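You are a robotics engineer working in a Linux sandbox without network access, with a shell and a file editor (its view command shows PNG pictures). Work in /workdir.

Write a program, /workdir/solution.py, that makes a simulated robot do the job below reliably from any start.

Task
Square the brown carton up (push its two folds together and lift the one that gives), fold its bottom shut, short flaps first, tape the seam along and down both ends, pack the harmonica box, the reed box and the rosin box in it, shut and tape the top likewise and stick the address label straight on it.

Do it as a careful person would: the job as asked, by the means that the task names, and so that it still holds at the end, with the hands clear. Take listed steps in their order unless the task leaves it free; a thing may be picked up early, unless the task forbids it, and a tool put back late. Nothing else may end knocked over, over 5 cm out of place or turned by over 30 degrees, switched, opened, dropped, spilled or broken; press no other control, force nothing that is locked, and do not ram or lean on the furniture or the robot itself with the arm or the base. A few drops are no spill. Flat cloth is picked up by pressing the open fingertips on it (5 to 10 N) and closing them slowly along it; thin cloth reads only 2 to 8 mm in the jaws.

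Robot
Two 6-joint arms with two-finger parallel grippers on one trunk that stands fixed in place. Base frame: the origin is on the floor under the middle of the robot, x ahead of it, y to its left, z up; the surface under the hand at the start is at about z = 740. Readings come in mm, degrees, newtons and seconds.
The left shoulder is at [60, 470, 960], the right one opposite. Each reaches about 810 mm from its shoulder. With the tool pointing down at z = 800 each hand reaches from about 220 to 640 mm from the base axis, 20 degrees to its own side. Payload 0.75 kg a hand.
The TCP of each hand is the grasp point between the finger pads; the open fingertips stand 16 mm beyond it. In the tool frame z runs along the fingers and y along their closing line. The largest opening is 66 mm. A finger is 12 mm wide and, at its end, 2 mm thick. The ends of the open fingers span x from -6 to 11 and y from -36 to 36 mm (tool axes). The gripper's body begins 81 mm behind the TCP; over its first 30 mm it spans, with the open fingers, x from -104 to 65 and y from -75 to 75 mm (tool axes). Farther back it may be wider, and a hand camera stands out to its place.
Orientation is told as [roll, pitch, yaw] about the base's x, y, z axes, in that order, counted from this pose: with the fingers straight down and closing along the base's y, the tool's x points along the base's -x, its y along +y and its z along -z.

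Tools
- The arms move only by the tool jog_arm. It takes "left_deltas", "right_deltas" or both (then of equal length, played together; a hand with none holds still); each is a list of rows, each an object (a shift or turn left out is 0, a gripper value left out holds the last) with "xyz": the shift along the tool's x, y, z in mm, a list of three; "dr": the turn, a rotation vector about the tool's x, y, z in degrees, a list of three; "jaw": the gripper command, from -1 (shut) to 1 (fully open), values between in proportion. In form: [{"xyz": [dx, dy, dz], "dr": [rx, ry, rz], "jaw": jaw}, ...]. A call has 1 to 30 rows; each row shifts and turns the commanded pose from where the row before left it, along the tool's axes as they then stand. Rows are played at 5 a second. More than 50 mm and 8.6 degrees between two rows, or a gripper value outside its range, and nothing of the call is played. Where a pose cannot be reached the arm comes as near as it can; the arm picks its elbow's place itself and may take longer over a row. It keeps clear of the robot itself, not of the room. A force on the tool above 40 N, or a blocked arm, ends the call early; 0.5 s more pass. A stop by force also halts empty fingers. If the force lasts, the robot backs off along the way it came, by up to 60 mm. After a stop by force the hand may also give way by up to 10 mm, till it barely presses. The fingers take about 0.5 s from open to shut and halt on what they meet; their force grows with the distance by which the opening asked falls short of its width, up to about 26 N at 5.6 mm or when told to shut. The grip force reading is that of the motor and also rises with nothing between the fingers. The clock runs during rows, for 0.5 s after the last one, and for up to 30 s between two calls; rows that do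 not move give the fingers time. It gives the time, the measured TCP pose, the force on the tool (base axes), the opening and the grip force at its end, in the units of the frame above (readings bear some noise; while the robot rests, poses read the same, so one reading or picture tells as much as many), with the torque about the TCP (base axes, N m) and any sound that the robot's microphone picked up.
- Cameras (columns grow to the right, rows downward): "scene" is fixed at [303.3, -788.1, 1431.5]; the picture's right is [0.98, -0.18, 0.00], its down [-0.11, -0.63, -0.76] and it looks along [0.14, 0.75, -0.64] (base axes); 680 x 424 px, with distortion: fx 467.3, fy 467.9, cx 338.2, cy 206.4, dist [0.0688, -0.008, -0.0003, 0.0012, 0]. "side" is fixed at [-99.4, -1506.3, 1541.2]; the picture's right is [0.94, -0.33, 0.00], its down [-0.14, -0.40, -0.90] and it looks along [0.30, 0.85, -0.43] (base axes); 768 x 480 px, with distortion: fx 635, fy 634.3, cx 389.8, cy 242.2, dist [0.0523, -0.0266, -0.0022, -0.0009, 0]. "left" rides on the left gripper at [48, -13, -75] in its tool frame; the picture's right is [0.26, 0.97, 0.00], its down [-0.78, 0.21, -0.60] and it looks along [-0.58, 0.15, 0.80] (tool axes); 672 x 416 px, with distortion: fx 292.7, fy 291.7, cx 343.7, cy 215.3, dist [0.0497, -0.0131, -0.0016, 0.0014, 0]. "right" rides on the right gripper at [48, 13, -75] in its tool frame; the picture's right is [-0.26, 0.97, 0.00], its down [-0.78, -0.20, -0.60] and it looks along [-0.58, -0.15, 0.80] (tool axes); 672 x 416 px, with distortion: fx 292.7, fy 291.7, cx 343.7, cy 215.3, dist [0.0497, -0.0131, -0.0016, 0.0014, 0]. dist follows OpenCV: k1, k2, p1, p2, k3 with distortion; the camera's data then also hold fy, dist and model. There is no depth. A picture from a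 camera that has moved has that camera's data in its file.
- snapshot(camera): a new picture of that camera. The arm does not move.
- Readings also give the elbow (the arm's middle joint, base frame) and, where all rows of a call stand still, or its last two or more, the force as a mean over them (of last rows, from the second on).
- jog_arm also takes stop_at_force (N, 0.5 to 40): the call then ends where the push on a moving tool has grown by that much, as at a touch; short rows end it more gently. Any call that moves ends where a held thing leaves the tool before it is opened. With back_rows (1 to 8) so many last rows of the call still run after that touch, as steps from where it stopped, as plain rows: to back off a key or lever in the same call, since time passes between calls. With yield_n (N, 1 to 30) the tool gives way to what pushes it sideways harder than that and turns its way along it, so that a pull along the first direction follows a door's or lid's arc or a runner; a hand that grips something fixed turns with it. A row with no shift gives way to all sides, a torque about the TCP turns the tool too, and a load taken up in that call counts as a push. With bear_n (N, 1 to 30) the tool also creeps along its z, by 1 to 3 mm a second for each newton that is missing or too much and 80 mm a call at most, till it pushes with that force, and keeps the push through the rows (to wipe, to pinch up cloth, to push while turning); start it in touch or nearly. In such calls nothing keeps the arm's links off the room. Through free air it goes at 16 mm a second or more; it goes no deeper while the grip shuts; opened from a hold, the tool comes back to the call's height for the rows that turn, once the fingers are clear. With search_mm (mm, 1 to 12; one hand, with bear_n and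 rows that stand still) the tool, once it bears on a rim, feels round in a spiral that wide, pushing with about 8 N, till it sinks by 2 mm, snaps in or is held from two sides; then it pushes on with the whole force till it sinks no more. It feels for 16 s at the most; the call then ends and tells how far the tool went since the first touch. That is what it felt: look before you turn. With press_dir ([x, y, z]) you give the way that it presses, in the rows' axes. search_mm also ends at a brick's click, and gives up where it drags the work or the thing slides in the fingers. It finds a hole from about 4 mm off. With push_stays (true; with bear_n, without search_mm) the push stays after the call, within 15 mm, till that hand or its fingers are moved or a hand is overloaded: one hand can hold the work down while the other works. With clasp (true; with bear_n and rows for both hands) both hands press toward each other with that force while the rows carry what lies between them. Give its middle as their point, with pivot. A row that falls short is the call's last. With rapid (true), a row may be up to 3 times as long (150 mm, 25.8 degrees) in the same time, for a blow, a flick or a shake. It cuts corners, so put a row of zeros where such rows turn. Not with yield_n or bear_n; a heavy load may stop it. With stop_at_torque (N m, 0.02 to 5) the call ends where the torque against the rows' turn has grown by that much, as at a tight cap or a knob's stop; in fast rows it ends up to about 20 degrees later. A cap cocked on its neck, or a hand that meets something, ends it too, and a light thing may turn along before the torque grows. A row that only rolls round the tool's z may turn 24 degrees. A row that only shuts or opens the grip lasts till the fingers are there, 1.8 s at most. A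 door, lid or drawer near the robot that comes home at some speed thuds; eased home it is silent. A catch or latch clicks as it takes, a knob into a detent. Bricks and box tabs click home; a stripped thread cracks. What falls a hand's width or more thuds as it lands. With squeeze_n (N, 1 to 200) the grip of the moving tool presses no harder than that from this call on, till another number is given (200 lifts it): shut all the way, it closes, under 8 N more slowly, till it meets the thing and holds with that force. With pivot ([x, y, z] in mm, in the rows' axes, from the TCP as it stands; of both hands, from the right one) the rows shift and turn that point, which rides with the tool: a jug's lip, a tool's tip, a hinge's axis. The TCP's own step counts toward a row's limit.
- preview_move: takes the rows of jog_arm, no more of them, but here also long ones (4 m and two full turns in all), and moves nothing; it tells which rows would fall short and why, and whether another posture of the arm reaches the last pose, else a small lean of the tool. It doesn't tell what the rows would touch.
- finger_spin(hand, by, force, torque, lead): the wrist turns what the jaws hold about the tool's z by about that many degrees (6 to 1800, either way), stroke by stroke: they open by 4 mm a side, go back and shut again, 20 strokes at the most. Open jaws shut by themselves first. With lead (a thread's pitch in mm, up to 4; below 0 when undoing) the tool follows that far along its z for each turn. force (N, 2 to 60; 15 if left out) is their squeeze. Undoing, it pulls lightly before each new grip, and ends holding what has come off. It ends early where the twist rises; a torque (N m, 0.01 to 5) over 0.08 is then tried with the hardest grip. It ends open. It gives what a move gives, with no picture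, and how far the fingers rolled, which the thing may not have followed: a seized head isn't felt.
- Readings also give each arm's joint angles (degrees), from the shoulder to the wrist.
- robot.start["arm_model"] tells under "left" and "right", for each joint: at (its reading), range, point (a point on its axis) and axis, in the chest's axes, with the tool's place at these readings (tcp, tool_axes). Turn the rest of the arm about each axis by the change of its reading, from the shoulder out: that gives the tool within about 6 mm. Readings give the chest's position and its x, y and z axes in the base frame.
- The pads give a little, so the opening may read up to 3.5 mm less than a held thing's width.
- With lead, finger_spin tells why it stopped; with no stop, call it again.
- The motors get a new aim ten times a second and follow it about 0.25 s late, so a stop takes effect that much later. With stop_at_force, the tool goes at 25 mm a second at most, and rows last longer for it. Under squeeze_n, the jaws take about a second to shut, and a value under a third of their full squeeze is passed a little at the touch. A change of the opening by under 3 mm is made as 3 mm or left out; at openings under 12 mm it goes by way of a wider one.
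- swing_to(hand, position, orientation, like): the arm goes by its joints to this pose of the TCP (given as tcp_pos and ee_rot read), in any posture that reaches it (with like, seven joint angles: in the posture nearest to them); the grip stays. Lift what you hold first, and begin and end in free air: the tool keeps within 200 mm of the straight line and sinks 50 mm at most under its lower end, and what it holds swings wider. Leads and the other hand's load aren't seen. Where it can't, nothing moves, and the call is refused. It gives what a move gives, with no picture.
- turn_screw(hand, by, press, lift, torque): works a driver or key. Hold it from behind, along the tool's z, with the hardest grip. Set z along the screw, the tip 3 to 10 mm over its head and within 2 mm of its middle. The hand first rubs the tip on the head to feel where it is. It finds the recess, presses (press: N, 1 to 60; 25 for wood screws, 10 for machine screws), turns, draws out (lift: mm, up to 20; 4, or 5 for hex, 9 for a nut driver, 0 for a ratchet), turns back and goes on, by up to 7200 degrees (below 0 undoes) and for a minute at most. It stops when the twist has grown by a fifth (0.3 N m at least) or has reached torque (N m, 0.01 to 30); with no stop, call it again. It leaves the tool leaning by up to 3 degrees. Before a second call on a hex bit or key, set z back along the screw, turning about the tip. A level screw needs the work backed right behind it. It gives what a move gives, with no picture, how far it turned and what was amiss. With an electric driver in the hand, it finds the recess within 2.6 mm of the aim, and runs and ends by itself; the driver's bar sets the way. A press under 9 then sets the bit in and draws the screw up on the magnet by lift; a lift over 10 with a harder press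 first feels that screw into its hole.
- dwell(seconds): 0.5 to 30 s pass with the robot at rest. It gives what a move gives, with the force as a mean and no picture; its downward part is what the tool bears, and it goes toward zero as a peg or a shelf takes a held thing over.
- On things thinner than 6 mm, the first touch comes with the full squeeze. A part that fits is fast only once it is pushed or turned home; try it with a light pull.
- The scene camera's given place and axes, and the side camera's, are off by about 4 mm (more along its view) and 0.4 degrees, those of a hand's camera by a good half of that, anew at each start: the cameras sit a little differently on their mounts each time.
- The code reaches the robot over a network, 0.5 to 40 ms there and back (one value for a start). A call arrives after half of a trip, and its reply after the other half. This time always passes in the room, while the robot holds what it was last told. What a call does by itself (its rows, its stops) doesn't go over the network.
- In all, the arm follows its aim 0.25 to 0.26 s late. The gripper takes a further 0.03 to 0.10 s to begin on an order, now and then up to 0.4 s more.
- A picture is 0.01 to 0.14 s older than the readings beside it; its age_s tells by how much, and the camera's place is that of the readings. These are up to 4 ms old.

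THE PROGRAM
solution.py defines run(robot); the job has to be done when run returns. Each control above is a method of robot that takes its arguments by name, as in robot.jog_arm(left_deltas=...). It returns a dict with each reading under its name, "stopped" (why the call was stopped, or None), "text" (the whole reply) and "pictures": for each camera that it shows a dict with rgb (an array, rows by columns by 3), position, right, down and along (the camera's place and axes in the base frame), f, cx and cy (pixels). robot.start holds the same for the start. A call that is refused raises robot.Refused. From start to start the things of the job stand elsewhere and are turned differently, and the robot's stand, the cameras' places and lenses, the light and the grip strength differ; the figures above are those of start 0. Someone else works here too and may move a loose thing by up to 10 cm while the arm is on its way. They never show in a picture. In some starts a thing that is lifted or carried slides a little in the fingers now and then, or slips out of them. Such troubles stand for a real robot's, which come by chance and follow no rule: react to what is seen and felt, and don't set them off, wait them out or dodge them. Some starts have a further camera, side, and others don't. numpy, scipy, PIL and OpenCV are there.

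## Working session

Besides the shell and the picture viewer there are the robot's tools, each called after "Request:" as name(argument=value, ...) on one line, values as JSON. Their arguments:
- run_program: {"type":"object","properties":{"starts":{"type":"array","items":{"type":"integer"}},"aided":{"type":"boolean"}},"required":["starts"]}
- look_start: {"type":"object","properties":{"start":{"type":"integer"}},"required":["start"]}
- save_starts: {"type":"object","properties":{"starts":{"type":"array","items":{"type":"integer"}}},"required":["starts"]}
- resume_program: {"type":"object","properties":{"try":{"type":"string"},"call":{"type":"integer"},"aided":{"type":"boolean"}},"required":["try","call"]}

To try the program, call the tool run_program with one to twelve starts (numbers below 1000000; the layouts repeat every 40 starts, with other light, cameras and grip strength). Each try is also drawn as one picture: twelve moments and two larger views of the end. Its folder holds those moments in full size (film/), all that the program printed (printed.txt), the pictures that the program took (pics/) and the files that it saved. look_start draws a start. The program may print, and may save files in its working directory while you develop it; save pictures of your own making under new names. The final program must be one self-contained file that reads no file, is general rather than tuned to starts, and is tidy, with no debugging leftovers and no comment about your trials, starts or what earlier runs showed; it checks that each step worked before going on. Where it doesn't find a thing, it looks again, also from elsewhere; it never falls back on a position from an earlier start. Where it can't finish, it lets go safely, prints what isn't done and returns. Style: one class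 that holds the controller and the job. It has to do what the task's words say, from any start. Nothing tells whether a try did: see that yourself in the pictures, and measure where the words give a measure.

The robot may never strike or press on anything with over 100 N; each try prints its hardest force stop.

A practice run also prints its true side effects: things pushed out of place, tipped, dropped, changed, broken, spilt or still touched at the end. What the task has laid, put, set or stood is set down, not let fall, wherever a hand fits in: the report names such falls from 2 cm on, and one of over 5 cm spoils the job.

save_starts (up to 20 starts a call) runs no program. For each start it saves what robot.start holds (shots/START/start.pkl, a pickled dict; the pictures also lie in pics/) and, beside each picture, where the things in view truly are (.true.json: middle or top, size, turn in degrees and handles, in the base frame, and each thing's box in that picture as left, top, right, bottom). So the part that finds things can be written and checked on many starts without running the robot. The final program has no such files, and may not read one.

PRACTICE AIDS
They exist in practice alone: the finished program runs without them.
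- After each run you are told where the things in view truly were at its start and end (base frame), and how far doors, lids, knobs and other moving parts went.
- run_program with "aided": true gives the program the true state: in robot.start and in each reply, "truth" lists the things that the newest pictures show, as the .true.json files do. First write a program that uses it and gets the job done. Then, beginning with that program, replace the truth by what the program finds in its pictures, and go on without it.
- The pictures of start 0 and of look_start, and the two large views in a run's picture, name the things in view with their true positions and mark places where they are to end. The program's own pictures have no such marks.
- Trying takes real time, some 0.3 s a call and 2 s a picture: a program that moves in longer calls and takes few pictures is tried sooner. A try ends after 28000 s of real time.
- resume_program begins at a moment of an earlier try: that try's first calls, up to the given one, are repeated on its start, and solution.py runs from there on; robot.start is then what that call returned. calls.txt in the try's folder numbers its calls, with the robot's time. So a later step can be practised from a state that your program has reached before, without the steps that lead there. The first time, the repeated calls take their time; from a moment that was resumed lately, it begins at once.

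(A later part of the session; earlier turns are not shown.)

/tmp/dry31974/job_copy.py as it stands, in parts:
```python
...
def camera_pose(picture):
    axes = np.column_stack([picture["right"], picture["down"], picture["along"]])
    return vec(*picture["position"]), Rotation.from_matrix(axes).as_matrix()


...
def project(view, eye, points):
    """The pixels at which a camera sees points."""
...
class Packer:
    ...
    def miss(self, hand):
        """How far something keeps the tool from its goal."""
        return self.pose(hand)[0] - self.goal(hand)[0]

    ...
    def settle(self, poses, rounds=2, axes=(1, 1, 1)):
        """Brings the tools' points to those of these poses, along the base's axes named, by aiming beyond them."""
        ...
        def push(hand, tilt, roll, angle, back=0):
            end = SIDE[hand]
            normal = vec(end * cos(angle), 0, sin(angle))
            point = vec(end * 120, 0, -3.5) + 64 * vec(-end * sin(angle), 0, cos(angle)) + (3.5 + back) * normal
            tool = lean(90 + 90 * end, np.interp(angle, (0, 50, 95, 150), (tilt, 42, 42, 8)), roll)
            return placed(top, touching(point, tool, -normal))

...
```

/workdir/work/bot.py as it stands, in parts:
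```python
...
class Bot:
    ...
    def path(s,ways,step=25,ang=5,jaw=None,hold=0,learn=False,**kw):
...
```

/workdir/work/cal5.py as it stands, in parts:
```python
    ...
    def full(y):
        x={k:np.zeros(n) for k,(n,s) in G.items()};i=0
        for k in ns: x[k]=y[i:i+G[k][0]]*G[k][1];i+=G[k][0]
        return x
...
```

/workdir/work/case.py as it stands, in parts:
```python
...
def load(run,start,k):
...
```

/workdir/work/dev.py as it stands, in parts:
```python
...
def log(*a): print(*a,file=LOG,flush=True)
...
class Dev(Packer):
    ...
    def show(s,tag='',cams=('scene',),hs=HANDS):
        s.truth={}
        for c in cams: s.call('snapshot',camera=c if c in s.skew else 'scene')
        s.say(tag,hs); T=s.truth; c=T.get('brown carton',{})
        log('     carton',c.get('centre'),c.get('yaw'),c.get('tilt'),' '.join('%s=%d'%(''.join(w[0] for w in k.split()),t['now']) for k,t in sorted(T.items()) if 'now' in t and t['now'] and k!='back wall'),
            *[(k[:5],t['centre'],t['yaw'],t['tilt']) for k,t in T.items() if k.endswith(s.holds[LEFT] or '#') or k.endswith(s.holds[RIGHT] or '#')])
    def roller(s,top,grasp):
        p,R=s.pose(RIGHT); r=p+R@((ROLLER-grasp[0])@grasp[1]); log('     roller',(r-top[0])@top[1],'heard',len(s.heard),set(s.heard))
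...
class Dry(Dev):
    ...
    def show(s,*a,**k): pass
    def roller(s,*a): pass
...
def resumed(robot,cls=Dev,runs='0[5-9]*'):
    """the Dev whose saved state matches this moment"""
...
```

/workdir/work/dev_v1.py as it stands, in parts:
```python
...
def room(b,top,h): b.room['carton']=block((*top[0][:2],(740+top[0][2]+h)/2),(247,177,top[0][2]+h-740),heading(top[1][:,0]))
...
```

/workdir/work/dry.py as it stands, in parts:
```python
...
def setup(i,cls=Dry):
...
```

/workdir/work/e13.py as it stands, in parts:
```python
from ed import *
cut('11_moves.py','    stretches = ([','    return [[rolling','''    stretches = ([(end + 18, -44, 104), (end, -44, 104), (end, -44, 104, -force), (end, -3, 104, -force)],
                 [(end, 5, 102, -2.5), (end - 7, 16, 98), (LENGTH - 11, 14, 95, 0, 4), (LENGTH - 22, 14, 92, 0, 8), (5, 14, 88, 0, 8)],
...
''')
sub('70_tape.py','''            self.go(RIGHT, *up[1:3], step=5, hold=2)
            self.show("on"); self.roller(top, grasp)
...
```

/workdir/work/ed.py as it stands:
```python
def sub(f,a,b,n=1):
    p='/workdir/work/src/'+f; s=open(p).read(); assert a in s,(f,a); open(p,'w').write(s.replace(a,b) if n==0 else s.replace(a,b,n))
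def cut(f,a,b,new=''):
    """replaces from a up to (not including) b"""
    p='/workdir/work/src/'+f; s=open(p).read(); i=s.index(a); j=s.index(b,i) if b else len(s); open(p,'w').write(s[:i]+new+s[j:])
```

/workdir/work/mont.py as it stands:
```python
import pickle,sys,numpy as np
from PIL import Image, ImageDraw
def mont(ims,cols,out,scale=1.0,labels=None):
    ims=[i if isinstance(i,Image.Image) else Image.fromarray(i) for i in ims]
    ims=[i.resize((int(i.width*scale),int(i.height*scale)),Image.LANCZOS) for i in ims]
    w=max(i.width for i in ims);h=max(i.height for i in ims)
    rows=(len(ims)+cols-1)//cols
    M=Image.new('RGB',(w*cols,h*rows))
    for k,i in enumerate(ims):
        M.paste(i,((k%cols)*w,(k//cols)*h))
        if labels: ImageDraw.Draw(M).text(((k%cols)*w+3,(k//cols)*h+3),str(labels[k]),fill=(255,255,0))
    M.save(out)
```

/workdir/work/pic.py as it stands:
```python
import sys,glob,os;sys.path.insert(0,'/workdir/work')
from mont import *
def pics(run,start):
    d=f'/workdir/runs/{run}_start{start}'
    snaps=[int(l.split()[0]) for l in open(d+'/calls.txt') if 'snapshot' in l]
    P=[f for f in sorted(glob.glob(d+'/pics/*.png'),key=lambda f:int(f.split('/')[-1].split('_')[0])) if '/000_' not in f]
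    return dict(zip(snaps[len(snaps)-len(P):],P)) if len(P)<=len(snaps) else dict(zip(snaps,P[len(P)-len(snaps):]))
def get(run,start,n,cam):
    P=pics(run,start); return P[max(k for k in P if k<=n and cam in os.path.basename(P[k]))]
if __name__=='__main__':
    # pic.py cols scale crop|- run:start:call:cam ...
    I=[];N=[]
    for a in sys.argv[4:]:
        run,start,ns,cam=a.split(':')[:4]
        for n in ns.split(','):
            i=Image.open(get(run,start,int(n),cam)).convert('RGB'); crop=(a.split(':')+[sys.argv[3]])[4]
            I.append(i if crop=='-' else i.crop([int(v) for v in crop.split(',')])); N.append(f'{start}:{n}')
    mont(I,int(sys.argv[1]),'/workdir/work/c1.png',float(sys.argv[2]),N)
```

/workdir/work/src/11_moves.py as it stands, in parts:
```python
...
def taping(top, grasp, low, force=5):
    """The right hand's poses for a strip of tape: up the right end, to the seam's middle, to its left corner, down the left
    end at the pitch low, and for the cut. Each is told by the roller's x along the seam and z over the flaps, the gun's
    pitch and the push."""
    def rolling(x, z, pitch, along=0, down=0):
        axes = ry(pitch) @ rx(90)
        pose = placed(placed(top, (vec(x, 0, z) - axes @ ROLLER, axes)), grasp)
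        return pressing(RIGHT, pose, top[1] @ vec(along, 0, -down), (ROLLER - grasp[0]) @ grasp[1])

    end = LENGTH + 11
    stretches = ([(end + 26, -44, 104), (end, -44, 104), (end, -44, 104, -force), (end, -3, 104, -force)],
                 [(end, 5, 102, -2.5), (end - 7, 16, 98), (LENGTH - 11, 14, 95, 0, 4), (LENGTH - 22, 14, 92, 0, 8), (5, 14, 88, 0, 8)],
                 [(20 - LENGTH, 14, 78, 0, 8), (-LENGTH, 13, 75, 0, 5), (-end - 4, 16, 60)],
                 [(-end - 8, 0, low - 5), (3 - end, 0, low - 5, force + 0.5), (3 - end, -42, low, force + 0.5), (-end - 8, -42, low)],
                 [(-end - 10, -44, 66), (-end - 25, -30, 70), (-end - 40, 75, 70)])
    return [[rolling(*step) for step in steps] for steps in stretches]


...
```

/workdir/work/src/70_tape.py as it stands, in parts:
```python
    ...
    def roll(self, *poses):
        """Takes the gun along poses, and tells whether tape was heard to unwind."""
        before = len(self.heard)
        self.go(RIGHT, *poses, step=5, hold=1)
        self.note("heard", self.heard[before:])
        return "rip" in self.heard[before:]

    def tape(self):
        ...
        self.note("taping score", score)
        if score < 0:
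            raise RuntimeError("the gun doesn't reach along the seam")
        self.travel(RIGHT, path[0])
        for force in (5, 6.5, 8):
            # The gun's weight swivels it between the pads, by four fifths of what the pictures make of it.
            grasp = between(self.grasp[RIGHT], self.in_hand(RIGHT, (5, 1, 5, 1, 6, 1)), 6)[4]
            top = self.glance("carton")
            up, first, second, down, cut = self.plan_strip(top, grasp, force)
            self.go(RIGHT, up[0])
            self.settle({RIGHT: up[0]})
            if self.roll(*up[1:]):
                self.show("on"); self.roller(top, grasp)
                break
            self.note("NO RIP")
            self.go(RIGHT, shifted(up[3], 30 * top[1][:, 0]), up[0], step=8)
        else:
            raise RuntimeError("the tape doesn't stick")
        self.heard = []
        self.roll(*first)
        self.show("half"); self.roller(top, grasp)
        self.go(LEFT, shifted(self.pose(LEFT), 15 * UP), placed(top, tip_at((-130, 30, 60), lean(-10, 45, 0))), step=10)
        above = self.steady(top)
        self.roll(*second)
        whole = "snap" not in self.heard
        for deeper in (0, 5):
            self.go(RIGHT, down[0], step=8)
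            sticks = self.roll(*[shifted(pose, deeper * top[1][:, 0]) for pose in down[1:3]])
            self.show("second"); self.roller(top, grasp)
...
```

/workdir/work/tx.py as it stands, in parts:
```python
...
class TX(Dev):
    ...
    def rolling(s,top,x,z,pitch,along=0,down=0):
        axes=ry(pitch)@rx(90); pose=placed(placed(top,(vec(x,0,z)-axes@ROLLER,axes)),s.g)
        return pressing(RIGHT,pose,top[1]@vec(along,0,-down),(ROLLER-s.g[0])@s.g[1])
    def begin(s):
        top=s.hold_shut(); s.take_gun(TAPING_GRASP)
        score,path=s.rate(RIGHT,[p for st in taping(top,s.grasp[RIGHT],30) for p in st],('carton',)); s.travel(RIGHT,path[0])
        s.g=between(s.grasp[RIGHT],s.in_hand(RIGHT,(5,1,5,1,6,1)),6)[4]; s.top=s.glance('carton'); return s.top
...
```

View /workdir/work/c1.png

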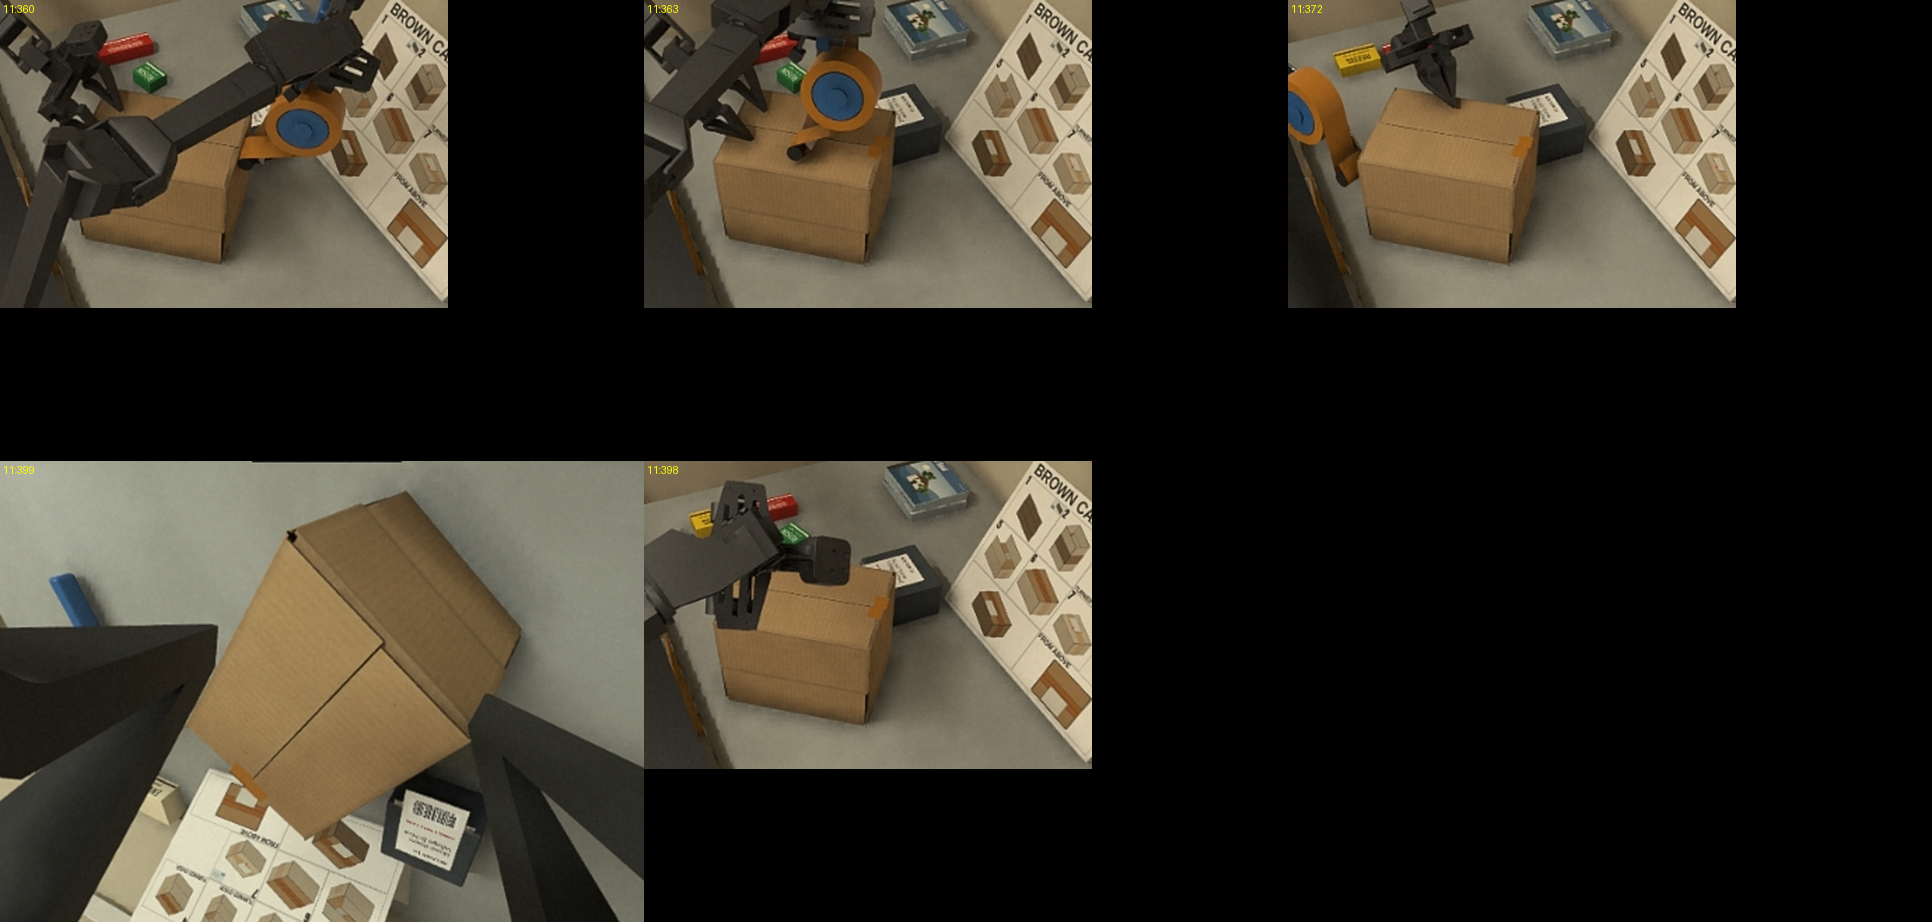

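```bash
cd /workdir; grep -E "heard \[|in_hand|^==|tape (left|right)|^half|^on|^second" runs/064*/log.txt | sed -E 's/L p.*g[0-9.]+ R p\[[^]]*\]//; s/shift.*turn/turn/; s/fit \[[^]]*\]//; s/truth.*yaw.://; s/  +/ /g' | cut -c1-70 | tail -n +14 | tr '\n' ';' | sed 's/==/\n==/g'; cd work; python3 - <<'EOF'
from ed import *
cut('11_moves.py','    stretches = ([','                 [(20 - LENGTH','''    stretches = ([(end + 26, -44, 104), (end, -44, 104), (end, -44, 104, -force), (end, -3, 104, -force)],
                 [(end, 6, 104, -3.5), (end - 5, 18, 104), (LENGTH - 16, 18, 104)],
                 [(LENGTH - 16, 14, 104, 0, 6), (LENGTH - 50, 14, 92, 0, 8), (5, 14, 88, 0, 8)],
''')
sub('11_moves.py','''up the right end, to the seam's middle, to its left corner, down the left
    end at the pitch low, and for the cut. Each is told by the roller's x along the seam and z over the flaps, the gun's
    pitch and the push."""''','''up the right end, over its corner, to the seam's middle, to the left
    corner, down the left end at the pitch low, and for the cut. Each is told by the roller's x along the seam and z over
    the flaps, the gun's pitch and the push."""''')
sub('70_tape.py','up, first, second, down, cut =','up, over, first, second, down, cut =')
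sub('70_tape.py','''        self.roll(*first)
''','''        self.roll(*over)
        self.show("over"); self.roller(top, grasp)
        self.roll(*first)
''')
EOF
python3 dry.py "[1]" v | tail -5;  python3 - <<'EOF'
import sys; sys.path.insert(0,'/workdir/work')
from dry import *
for i in (1,35,37,0,3,27):
    b=setup(i); print(i,b.edge,[ (round(m[0]-200),m[1]) for m,a,h in b.room['clutter'] if -500<m[1]<-150])
EOF
```

```text
== s17 #399 t=779 16:05 recover;
== s18 #407 t=788 16:05 tape the bottom; case38 in_hand gun turn [0.5 2.9 1.9] tilt 93.8 pitch 77.8 127.0, 'ti; heard ['rip'];on #453 e[ 7 -13 -4] F[ 2 -3 -8] g23.0; heard ['snap', 'rip', 'rip', 'rip', 'rip'];half #456 e[ 1 -3 19] F[8 1 8] g21.8; heard ['rip', 'rip', 'rip', 'rip', 'rip']; heard ['rip', 'rip'];second #465 e[-21 2 0] F[-6 10 -4] g21.8; tape left [75.6 77.1] [42.7 44.1]; tape left [71. 71.9] [43.8 46.3]; tape right [73. 73.6] [43.1 43.9]; tape right [71. 71.6] [52.8 53.3];
== s19 #490 t=948 16:09 recover;
== s20 #498 t=960 16:09 tape the bottom; case47 in_hand gun turn [1. 3.8 1.7] tilt 94.4 pitch 77.4 123.0, 'til; heard ['rip'];on #545 e[ 8 -12 -3] F[ 2 -3 -8] g22.7; heard ['snap', 'rip', 'rip', 'rip', 'rip'];half #548 e[ 2 -1 19] F[6 2 9] g21.8; heard ['rip', 'rip', 'rip', 'rip']; heard ['rip', 'rip'];second #557 e[-22 3 0] F[-5 6 -3] g21.8; tape left [75.8 76.6] [42.6 44.1]; tape left [70.6 72.1] [44.2 44.9]; tape right [72.2 73. ] [42.6 43.6]; tape right [70.2 71.2] [51.9 52.9];
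== s21 #580 t=1119 16:13 recover;
== s22 #588 t=1131 16:13 tape the bottom; case56 in_hand gun turn [0.7 8.2 1.6] tilt 98.1 pitch 75.3 110.0, 'ti; heard ['rip', 'rip'];on #634 e[ 9 -16 -4] F[ -4 -4 -10] g22.4; heard ['rip', 'snap', 'rip', 'rip'];half #637 e[ 3 -3 19] F[6 2 9] g22.1; heard ['rip', 'rip', 'rip', 'rip', 'rip', 'rip']; heard ['rip', 'rip'];second #646 e[-21 3 -2] F[-6 13 -7] g22.1; tape left [75.5 76.8] [42.4 44.3]; tape left [70.5 72.2] [44.1 45.1]; tape right [74.3 74.8] [44.3 45.1]; tape right [73.3 74.2] [54.8 56.2];
== s23 #671 t=1293 16:17 recover;== tape the bottom
chosen ('left', (45, 0)) ('right', (25, 0)) score 25
chosen ('right', ()) score 13
taping score -10.318265696418052
TROUBLE the gun doesn't reach along the seam
1 202.0 [(642, np.float64(-280.0))]
35 202.0 [(642, np.float64(-280.0))]
37 208.0 [(648, np.float64(-280.0))]
0 211.0 [(890, np.float64(-460.0)), (708, np.float64(-400.0)), (708, np.float64(-340.0)), (708, np.float64(-280.0)), (726, np.float64(-220.0)), (726, np.float64(-160.0))]
3 214.0 [(654, np.float64(-280.0))]
27 214.0 [(654, np.float64(-280.0))]
```

```bash
cd /workdir; cat > work/gunrect.py <<'EOF'
import sys; sys.path.insert(0,'/workdir/work')
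from dry import *
import json
from pic import pics
d='/workdir/runs/059_start11'; S=pickle.load(open(d+'/s2.pkl','rb')); b=setup(11); b.__dict__.update({k:S[k] for k in('offset','shift','skew')}); g=S['things']['gun'].frame
P=pics('059','11'); out=[]
X,Y=np.meshgrid(np.arange(-40,180,.33),np.arange(70,-80,-.33))
for n,f in sorted(P.items()):
    if n>41 or 'right' not in f: continue
    j=json.load(open(f[:-3]+'json')); j=j.get('camera',j) if isinstance(j.get('camera'),dict) else j
    v=SimpleNamespace(told=camera_pose(j),distortion=j['dist'],focal=vec(j['f'],j['fy']),centre=vec(j['cx'],j['cy']))
    c=project(v,v.told,g[0][None])[0]
    if not(60<c[0]<610 and 40<c[1]<380): continue
    pts=g[0]+np.column_stack([X.ravel(),Y.ravel(),np.full(X.size,-27)])@g[1].T
    px=project(v,v.told,pts).reshape(*X.shape,2).astype(np.float32); im=cv2.remap(cv2.imread(f),px[...,0],px[...,1],cv2.INTER_CUBIC)
    print(n,(v.told[0]-g[0])@g[1])
    for x in range(-40,180,20):
        for y in range(-80,80,20): cv2.circle(im,(int((x+40)*3),int((70-y)*3)),1,(0,0,255),-1)
    cv2.circle(im,(int(181.5*3),int(119.5*3)),36,(0,255,0),1); out.append(im)
cv2.imwrite('/workdir/work/c1.png',np.hstack(out[:3]))
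EOF
python3 work/gunrect.py
```

```text
23 [-169.   635.8  263.6]
28 [-172.6  318.2  263.1]
33 [-150.1  -34.6  416.7]
35 [-244.9   10.4  360.1]
38 [-269.4  -31.3  404.4]
```

View /workdir/work/c1.png

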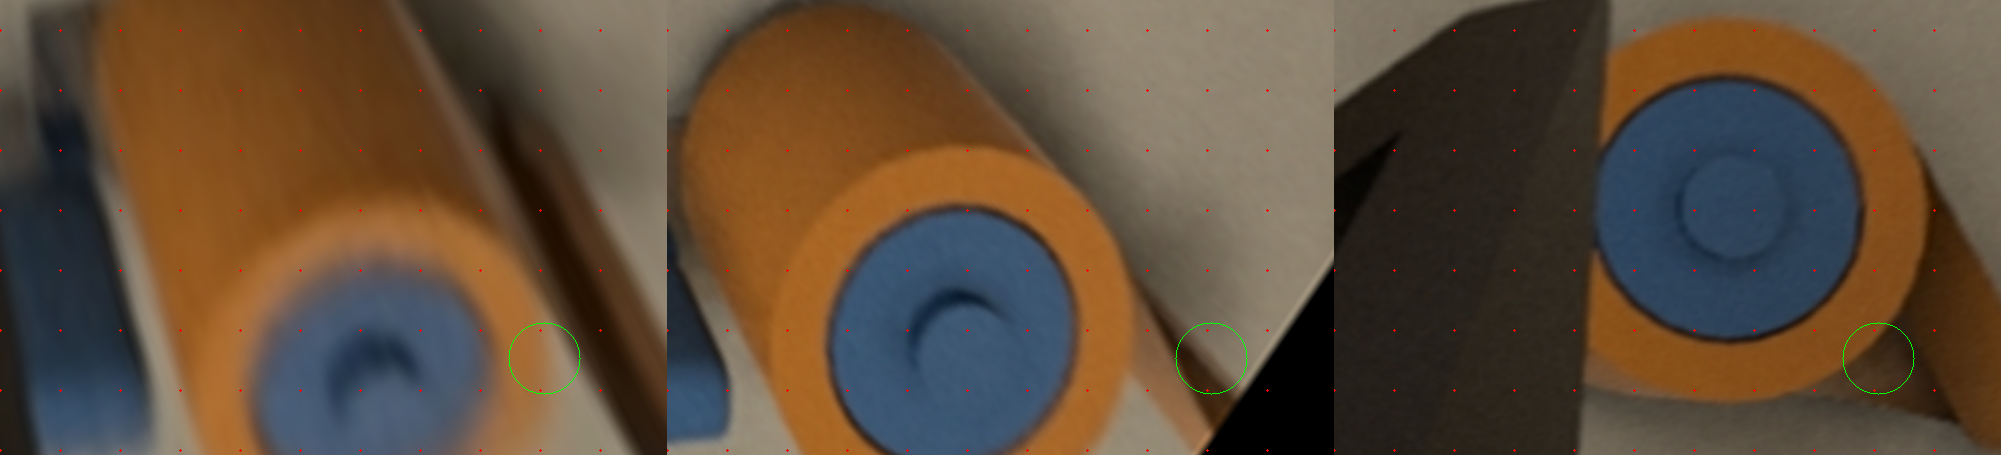

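```bash
cd /workdir; python3 work/pic.py 2 5 - 062:11:364:side:410,130,530,260 062:11:354:side:410,130,530,260
```

```text
(no output)
```

View /workdir/work/c1.png

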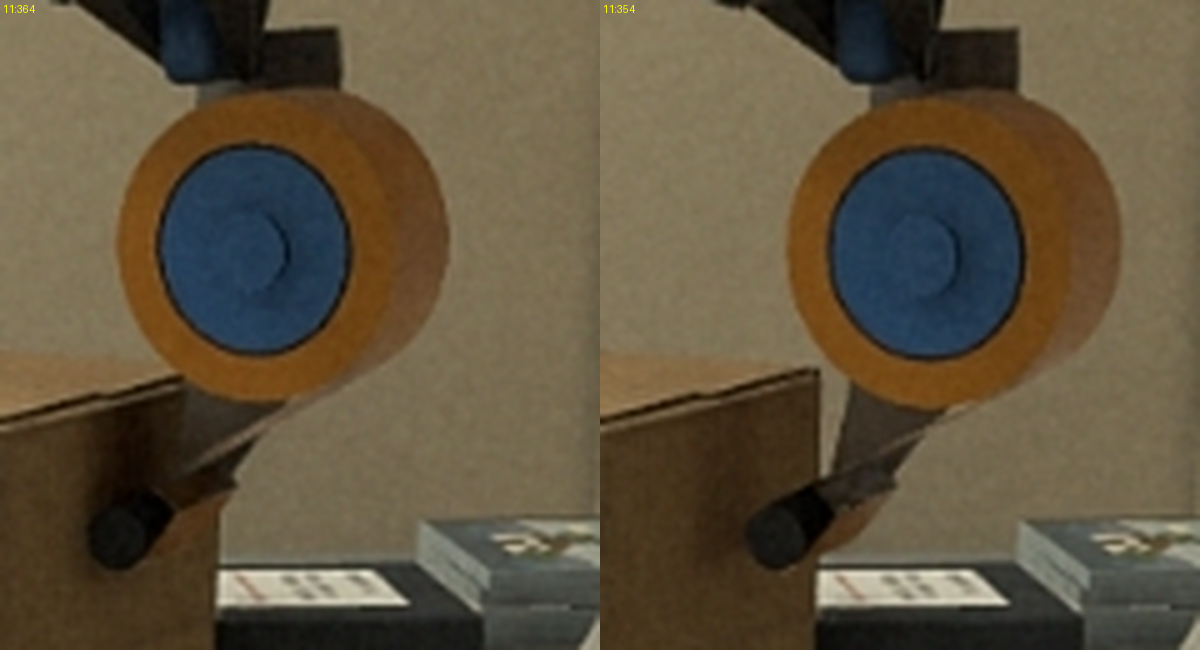

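```bash
cd /workdir
cat > solution.py <<'EOF'
import sys; sys.path.insert(0,'/workdir/work')
from tx import *
def run(robot):
    s=resumed(robot,TX); top=s.begin(); e=LENGTH+11; L=LENGTH
    for p,f in ((96,1.5),(96,2.5),(96,3.5),(96,4.5),(104,3),(88,3),(88,4.5),(92,5.5)):
        a=s.rolling(top,e+20,-44,p); s.go(RIGHT,s.rolling(top,e+30,20,p),a); s.settle({RIGHT:a}); s.heard=[]; out=[]
        for w in ((e,-44,p,-f),(e,-30,p,-f),(e,-16,p,-f),(e,-2,p,-f),(e,7,p,-f)):
            s.go(RIGHT,s.rolling(top,*w),step=5); out.append('%s e%d g%.1f'%(''.join(h[0] for h in s.heard) or '-',(s.miss(RIGHT)@top[1])[0],s.gap(RIGHT))); s.heard=[]
        s.go(RIGHT,s.rolling(top,e+15,20,p),s.rolling(top,e+15,125,88),step=15); log(p,f,out,s.heard)
    for f in (1,2,3):
        s.go(RIGHT,s.rolling(top,95,125,88),s.rolling(top,95,25,88)); s.heard=[]; out=[]
        for x in (95,75,55,35):
            s.go(RIGHT,s.rolling(top,x,13,88,0,f),step=5); out.append('%s e%d'%(''.join(h[0] for h in s.heard) or '-',(s.miss(RIGHT)@top[1])[2])); s.heard=[]
        s.go(RIGHT,s.rolling(top,60,125,88),step=15); log('top',f,out,s.heard)
EOF
```

```text
(no output)
```

Request:
resume_program(try="061_start11", call=315, aided=false)

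```text
start 11: the program ran to its end; ended at 810 s after 130 calls; force stops 0; side effects: post carton back bottom is still touched; post carton front bottom is still touched; post gun is still touched; picture: runs/065_start11/film.png
truly, at the start (base frame, mm): brown carton middle [352.0, -204.0, 742.0], turned -68.0 degrees; harmonica box middle [310.0, 237.0, 755.0], turned 143.0 degrees; brown carton inside top [311.0, -221.0, 828.0], turned -68.0 degrees; reed box middle [352.0, 98.0, 753.0], turned -104.0 degrees; rosin box middle [500.0, 210.0, 754.0], turned 110.0 degrees; address label middle [594.0, -19.0, 815.0], turned -91.0 degrees; brown carton back wall middle [417.0, -361.0, 752.0], turned to 178.0 degrees (shut 90.0, open 0.0); brown carton back top flap middle [504.0, -326.0, 752.0], turned to 0.0 degrees (shut 90.0, open 0.0); brown carton left wall middle [339.0, -172.0, 749.0], turned to 2.0 degrees (shut 90.0, open 0.0); brown carton front top flap middle [439.0, -168.0, 742.0], turned to 0.0 degrees (shut 90.0, open 0.0); brown carton left top flap middle [422.0, -137.0, 749.0], turned to 0.0 degrees (shut 90.0, open 0.0); brown carton right wall middle [430.0, -394.0, 745.0], turned to 2.0 degrees (shut 90.0, open 0.0); brown carton back bottom flap middle [330.0, -397.0, 752.0], turned to 0.0 degrees (shut 90.0, open 0.0); brown carton right top flap middle [513.0, -360.0, 745.0], turned to -0.0 degrees (shut 90.0, open 0.0); brown carton front bottom flap middle [265.0, -240.0, 742.0], turned to 0.0 degrees (shut 90.0, open 0.0); brown carton left bottom flap middle [256.0, -206.0, 749.0], turned to 0.0 degrees (shut 90.0, open 0.0)
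truly, at the end (base frame, mm): brown carton middle [350.0, -198.0, 876.0], turned -35.0 degrees; harmonica box middle [482.0, 311.0, 755.0], turned -179.0 degrees; brown carton inside top [400.0, -127.0, 921.0], turned -35.0 degrees; rosin box middle [500.0, 210.0, 754.0], turned 110.0 degrees; address label middle [594.0, -19.0, 815.0], turned -91.0 degrees; brown carton left bottom flap middle [337.0, -84.0, 923.0], turned to 90.0 degrees (shut 90.0, open 0.0); blue tape gun middle [484.0, -190.0, 1189.0], turned 40.0 degrees; brown carton left wall middle [303.0, -58.0, 876.0], turned to 88.2 degrees (shut 90.0, open 0.0); brown carton front bottom flap middle [375.0, -163.0, 927.0], turned to 90.3 degrees (shut 90.0, open 0.0); brown carton back bottom flap middle [429.0, -95.0, 927.0], turned to 90.3 degrees (shut 90.0, open 0.0); brown carton back wall middle [454.0, -59.0, 876.0], turned to 91.8 degrees (shut 90.0, open 0.0); brown carton left top flap middle [303.0, -58.0, 786.0], turned to -0.0 degrees (shut 90.0, open 0.0); brown carton right bottom flap middle [467.0, -173.0, 923.0], turned to 90.2 degrees (shut 90.0, open 0.0); brown carton front top flap middle [352.0, -196.0, 783.0], turned to 4.0 degrees (shut 90.0, open 0.0); brown carton back top flap middle [455.0, -58.0, 783.0], turned to -1.6 degrees (shut 90.0, open 0.0); brown carton right wall middle [502.0, -199.0, 876.0], turned to 88.2 degrees (shut 90.0, open 0.0)
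truly, parts that move: brown carton back wall turns from 90 (shut) to 0 (open) degrees: 178 at the start, 90.9 to 178 on the way, 91.8 at the end; brown carton back top flap turns from 90 (shut) to 0 (open) degrees: 0 at the start, -1.6 to 3 on the way, -1.6 at the end; brown carton left wall turns from 90 (shut) to 0 (open) degrees: 2 at the start, 2 to 89.1 on the way, 88.2 at the end; brown carton front top flap turns from 90 (shut) to 0 (open) degrees: 0 at the start, -1 to 4 on the way, 4 at the end; brown carton left top flap turns from 90 (shut) to 0 (open) degrees: 0 at the start, 0 to 0 on the way, -0 at the end; brown carton right wall turns from 90 (shut) to 0 (open) degrees: 2 at the start, 2 to 89.1 on the way, 88.2 at the end; brown carton back bottom flap turns from 90 (shut) to 0 (open) degrees: 0 at the start, 0 to 90.3 on the way, 90.3 at the end; brown carton right top flap turns from 90 (shut) to 0 (open) degrees: -0 at the start, -0 to -0 on the way, -0 at the end
```

```bash
cd /workdir; grep -vE "case|chosen|carton|SOUND" runs/065*/log.txt | cut -c1-150 | tail -11; grep in_hand runs/065*/log.txt | cut -c1-100
```

```text
96 1.5 ['- e11 g21.8', '- e10 g21.8', '- e10 g21.8', '- e9 g21.8', '- e5 g21.8'] []
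96 2.5 ['- e14 g21.8', '- e12 g21.8', '- e12 g21.8', '- e12 g21.8', '- e9 g21.8'] []
96 3.5 ['- e16 g22.1', '- e14 g22.1', '- e13 g22.1', '- e13 g22.1', '- e10 g22.1'] []
96 4.5 ['r e16 g22.4', '- e15 g22.4', 'r e14 g22.4', '- e13 g22.4', '- e13 g22.7'] ['snap']
104 3 ['- e15 g21.8', '- e13 g22.1', '- e12 g22.1', '- e12 g22.1', '- e10 g22.1'] []
88 3 ['- e15 g21.8', '- e14 g21.8', '- e13 g21.8', '- e13 g21.8', '- e11 g21.8'] []
88 4.5 ['- e18 g22.1', '- e16 g22.1', 'r e15 g22.4', '- e15 g22.4', 'r e14 g22.4'] ['snap']
92 5.5 ['- e19 g22.4', '- e17 g22.4', 'r e17 g22.7', 'r e16 g22.7', '- e15 g22.7'] ['snap']
top 1 ['r e9', 'r e9', 'r e9', 'r e9'] ['snap']
top 2 ['r e11', 'r e11', 'r e11', 'r e11'] ['snap']
top 3 ['r e13', 'r e13', 'r e13', 'r e13'] ['snap']
    case29 in_hand gun shift [ 1.2  0.6 -1.8] turn [0.6 4.9 1.5] fit [ 597.6 -273.4 1014.8] tilt 95.
```

```bash
cd /workdir; cat work/src/11_moves.py; wc -l work/src/*
```

```text
# The right hand's poses in the gun's frame.
TAPING_GRASP = vec(-38, -16.5, -3), lean(0, 45, 180)
MOVING_GRASPS = [(vec(-38, -16.5, -3), lean(0, tilt, roll)) for tilt, roll in ((33, 0), (45, 180), (20, 0), (45, 0), (33, 180))]


def taping(top, grasp, low, force=5):
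    """The right hand's poses for a strip of tape: up the right end, over its corner, to the seam's middle, to the left
    corner, down the left end at the pitch low, and for the cut. Each is told by the roller's x along the seam and z over
    the flaps, the gun's pitch and the push."""
    def rolling(x, z, pitch, along=0, down=0):
        axes = ry(pitch) @ rx(90)
        pose = placed(placed(top, (vec(x, 0, z) - axes @ ROLLER, axes)), grasp)
        return pressing(RIGHT, pose, top[1] @ vec(along, 0, -down), (ROLLER - grasp[0]) @ grasp[1])

    end = LENGTH + 11
    stretches = ([(end + 26, -44, 104), (end, -44, 104), (end, -44, 104, -force), (end, -3, 104, -force)],
                 [(end, 6, 104, -3.5), (end - 5, 18, 104), (LENGTH - 16, 18, 104)],
                 [(LENGTH - 16, 14, 104, 0, 6), (LENGTH - 50, 14, 92, 0, 8), (5, 14, 88, 0, 8)],
                 [(20 - LENGTH, 14, 78, 0, 8), (-LENGTH, 13, 75, 0, 5), (-end - 4, 16, 60)],
                 [(-end - 8, 0, low - 5), (3 - end, 0, low - 5, force + 0.5), (3 - end, -42, low, force + 0.5), (-end - 8, -42, low)],
                 [(-end - 10, -44, 66), (-end - 25, -30, 70), (-end - 40, 75, 70)])
    return [[rolling(*step) for step in steps] for steps in stretches]


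# ---- The hands' poses for squaring, told from the flat carton's left fold: x along it, y away from the carton

LEFT_FOLD = level(-205, 0, 0, 90)
TUBE = level(-85, 0, BREADTH, 0)  # the squared carton's middle, told from the flat one's
SHIFT = 45  # how far the opening carton is slid to the right, away from the left hand


def stop(roll, push=0.35, slid=0, back=0, up=0):
    """The left fingertips on the table against the left fold."""
    return tip_at((-14 * push, 2 - 10 * push - slid + back, up - 4), lean(-85, 33 + slid / 3.5, roll))


def poke(angle, push, back=0, up=0):
    """The right fingertips' corner against the right fold, which is raised by angle."""
    tool = lean(np.interp(angle, (10, 45), (65, 80)), np.interp(angle, (10, 50), (40, 45)))
    return tip_at((-6 * push, -240 - 171 * cos(angle) + 26 * push * cos(angle / 2) - back,
                   171 * sin(angle) - 26 * push * sin(angle / 2) + up - 0.5), tool)


def fork(roll, angle, slid=0, push=0.35, back=0, up=0):
    """The open right fingers astride the raised fold."""
    tool = lean(90, 18, roll)
    lower = vec(0, -240 - slid - 170 * cos(angle) - 3 * sin(angle) + 20 * cos(max(angle, 72)) / sin(max(angle, 72)),
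                170 * sin(angle) - 14)
    upright = np.interp(angle, (70, 82), (0, 1))
    press = (1 - upright) * 26 * push * vec(-0.2, cos(angle / 2), -0.35 * sin(angle / 2)) + upright * vec(0, 1, -7)
    return lower + press + vec(0, 33 * cos(18) - back, 33 * sin(18) + up) - tool @ vec(2, 0, 16), tool


def stopping(roll):
    return [stop(roll, 0, 0, 12, 40), stop(roll, 0, 0, 12, 4), stop(roll, 0, SHIFT, 0, 4)]


def poking():
    return [poke(0, 0, 12, 70), poke(0, 0, 10), poke(30, 0), poke(65, 0)]


def forking(roll, angle=14):
    return [fork(roll, angle, 0, 0, 30, 70), fork(roll, angle, 0, 0, 25, 8), fork(roll, 45), fork(roll, 70),
            fork(roll, 70, SHIFT), fork(roll, 100, SHIFT), fork(roll, 138, SHIFT)]


def drag_holds(*tilts):
    """The pads grip the better, the more steeply the fingers stand."""
    return list(itertools.product(tilts, (0, 90, -90, 180)))


# ---- The left hand's poses on the carton's flaps, and either hand's on the label

def on_tube(box, along, tilt, roll, back=0):
    """Pinching a long flap of the open tube by its free edge; box is the tube's middle, with z toward that end."""
    tool = lean(0, tilt, roll)
    flap = placed(box, (vec(0, BREADTH - 2, WALL), rx(-8)))
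    return placed(flap, (vec(along, 0, TALL - WALL - 11) - back * tool[:, 2], tool))


TUBE_HOLDS = [(*spot, roll) for spot in ((-55, 50), (-70, 40), (-70, 30), (-85, 50)) for roll in (0, 180)]


def on_flap(top, side, angle, tilt, roll, back=0):
    """Pinching the near (-1) or the far (1) long flap, which is turned in by angle: by its left edge, or steeply from above."""
    flap = placed(top, (vec(0, side * (BREADTH - 1.75), 0), rx(side * angle)))
    if tilt < 55:
        return placed(flap, backed((vec(-70, 0, 74), lean(0, tilt, roll)), back))
    return placed(flap, (vec(-LENGTH + 14 - back, 0, 64), lean(0, tilt, roll)))


def on_label(label, pinch, tilt, back=0, up=0):
    """Pinching the label: pinch is the fingertips' x and y on it, the way that they point, and the hand's roll."""
    x, y, azimuth, roll = pinch
    tool = lean(azimuth, tilt, roll)
    return placed(label, (vec(x, y, up) - back * rz(azimuth)[:, 0] - tool @ vec(2, 0, 16), tool))


def pinch_of(grasp):
    """The pinch by which a hand holds the label, from its pose in the label's frame."""
    return *(grasp[0] + grasp[1] @ (2, 0, 16))[:2], heading(grasp[1][:, 2]), math.copysign(90, grasp[1][2, 1])


def peeling(label, pinch, tilt):
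    return [on_label(label, pinch, tilt, *step) for step in ((34, 25), (24, 0), (0, 0), (0, 30), (24, 100))]


def label_place(top, hand, side):
    return placed(top, level(0, LABEL_PLACE * side, 0, 90 + 90 * SIDE[hand]))


def laying(label, pinch):
    return [on_label(label, pinch, 60, *step) for step in ((0, 120), (0, 100), (0, 12), (0, 8), (40, 8), (70, 90))]


def pinning(label, *hold):
    """The other hand's shut fingertips over and on the label's free end."""
    return [placed(label, tip_at((25, 0, height), lean(*hold))) for height in (52, 2)]


PINNING_HOLDS = list(itertools.product((180, 135, -135, 90, -90), (35, 50), (0, 90, -90, 180)))
    53 work/src/00_head.py
   238 work/src/10_geom.py
   121 work/src/11_moves.py
   153 work/src/12_shapes.py
   312 work/src/20_ctl.py
   127 work/src/30_see.py
   170 work/src/35_survey.py
   157 work/src/40_plan.py
    67 work/src/50_square.py
    34 work/src/52_stand.py
    61 work/src/55_clasp.py
   135 work/src/58_pack.py
    92 work/src/60_fold.py
   131 work/src/70_tape.py
   102 work/src/80_label.py
   121 work/src/90_job.py
  2074 total
```

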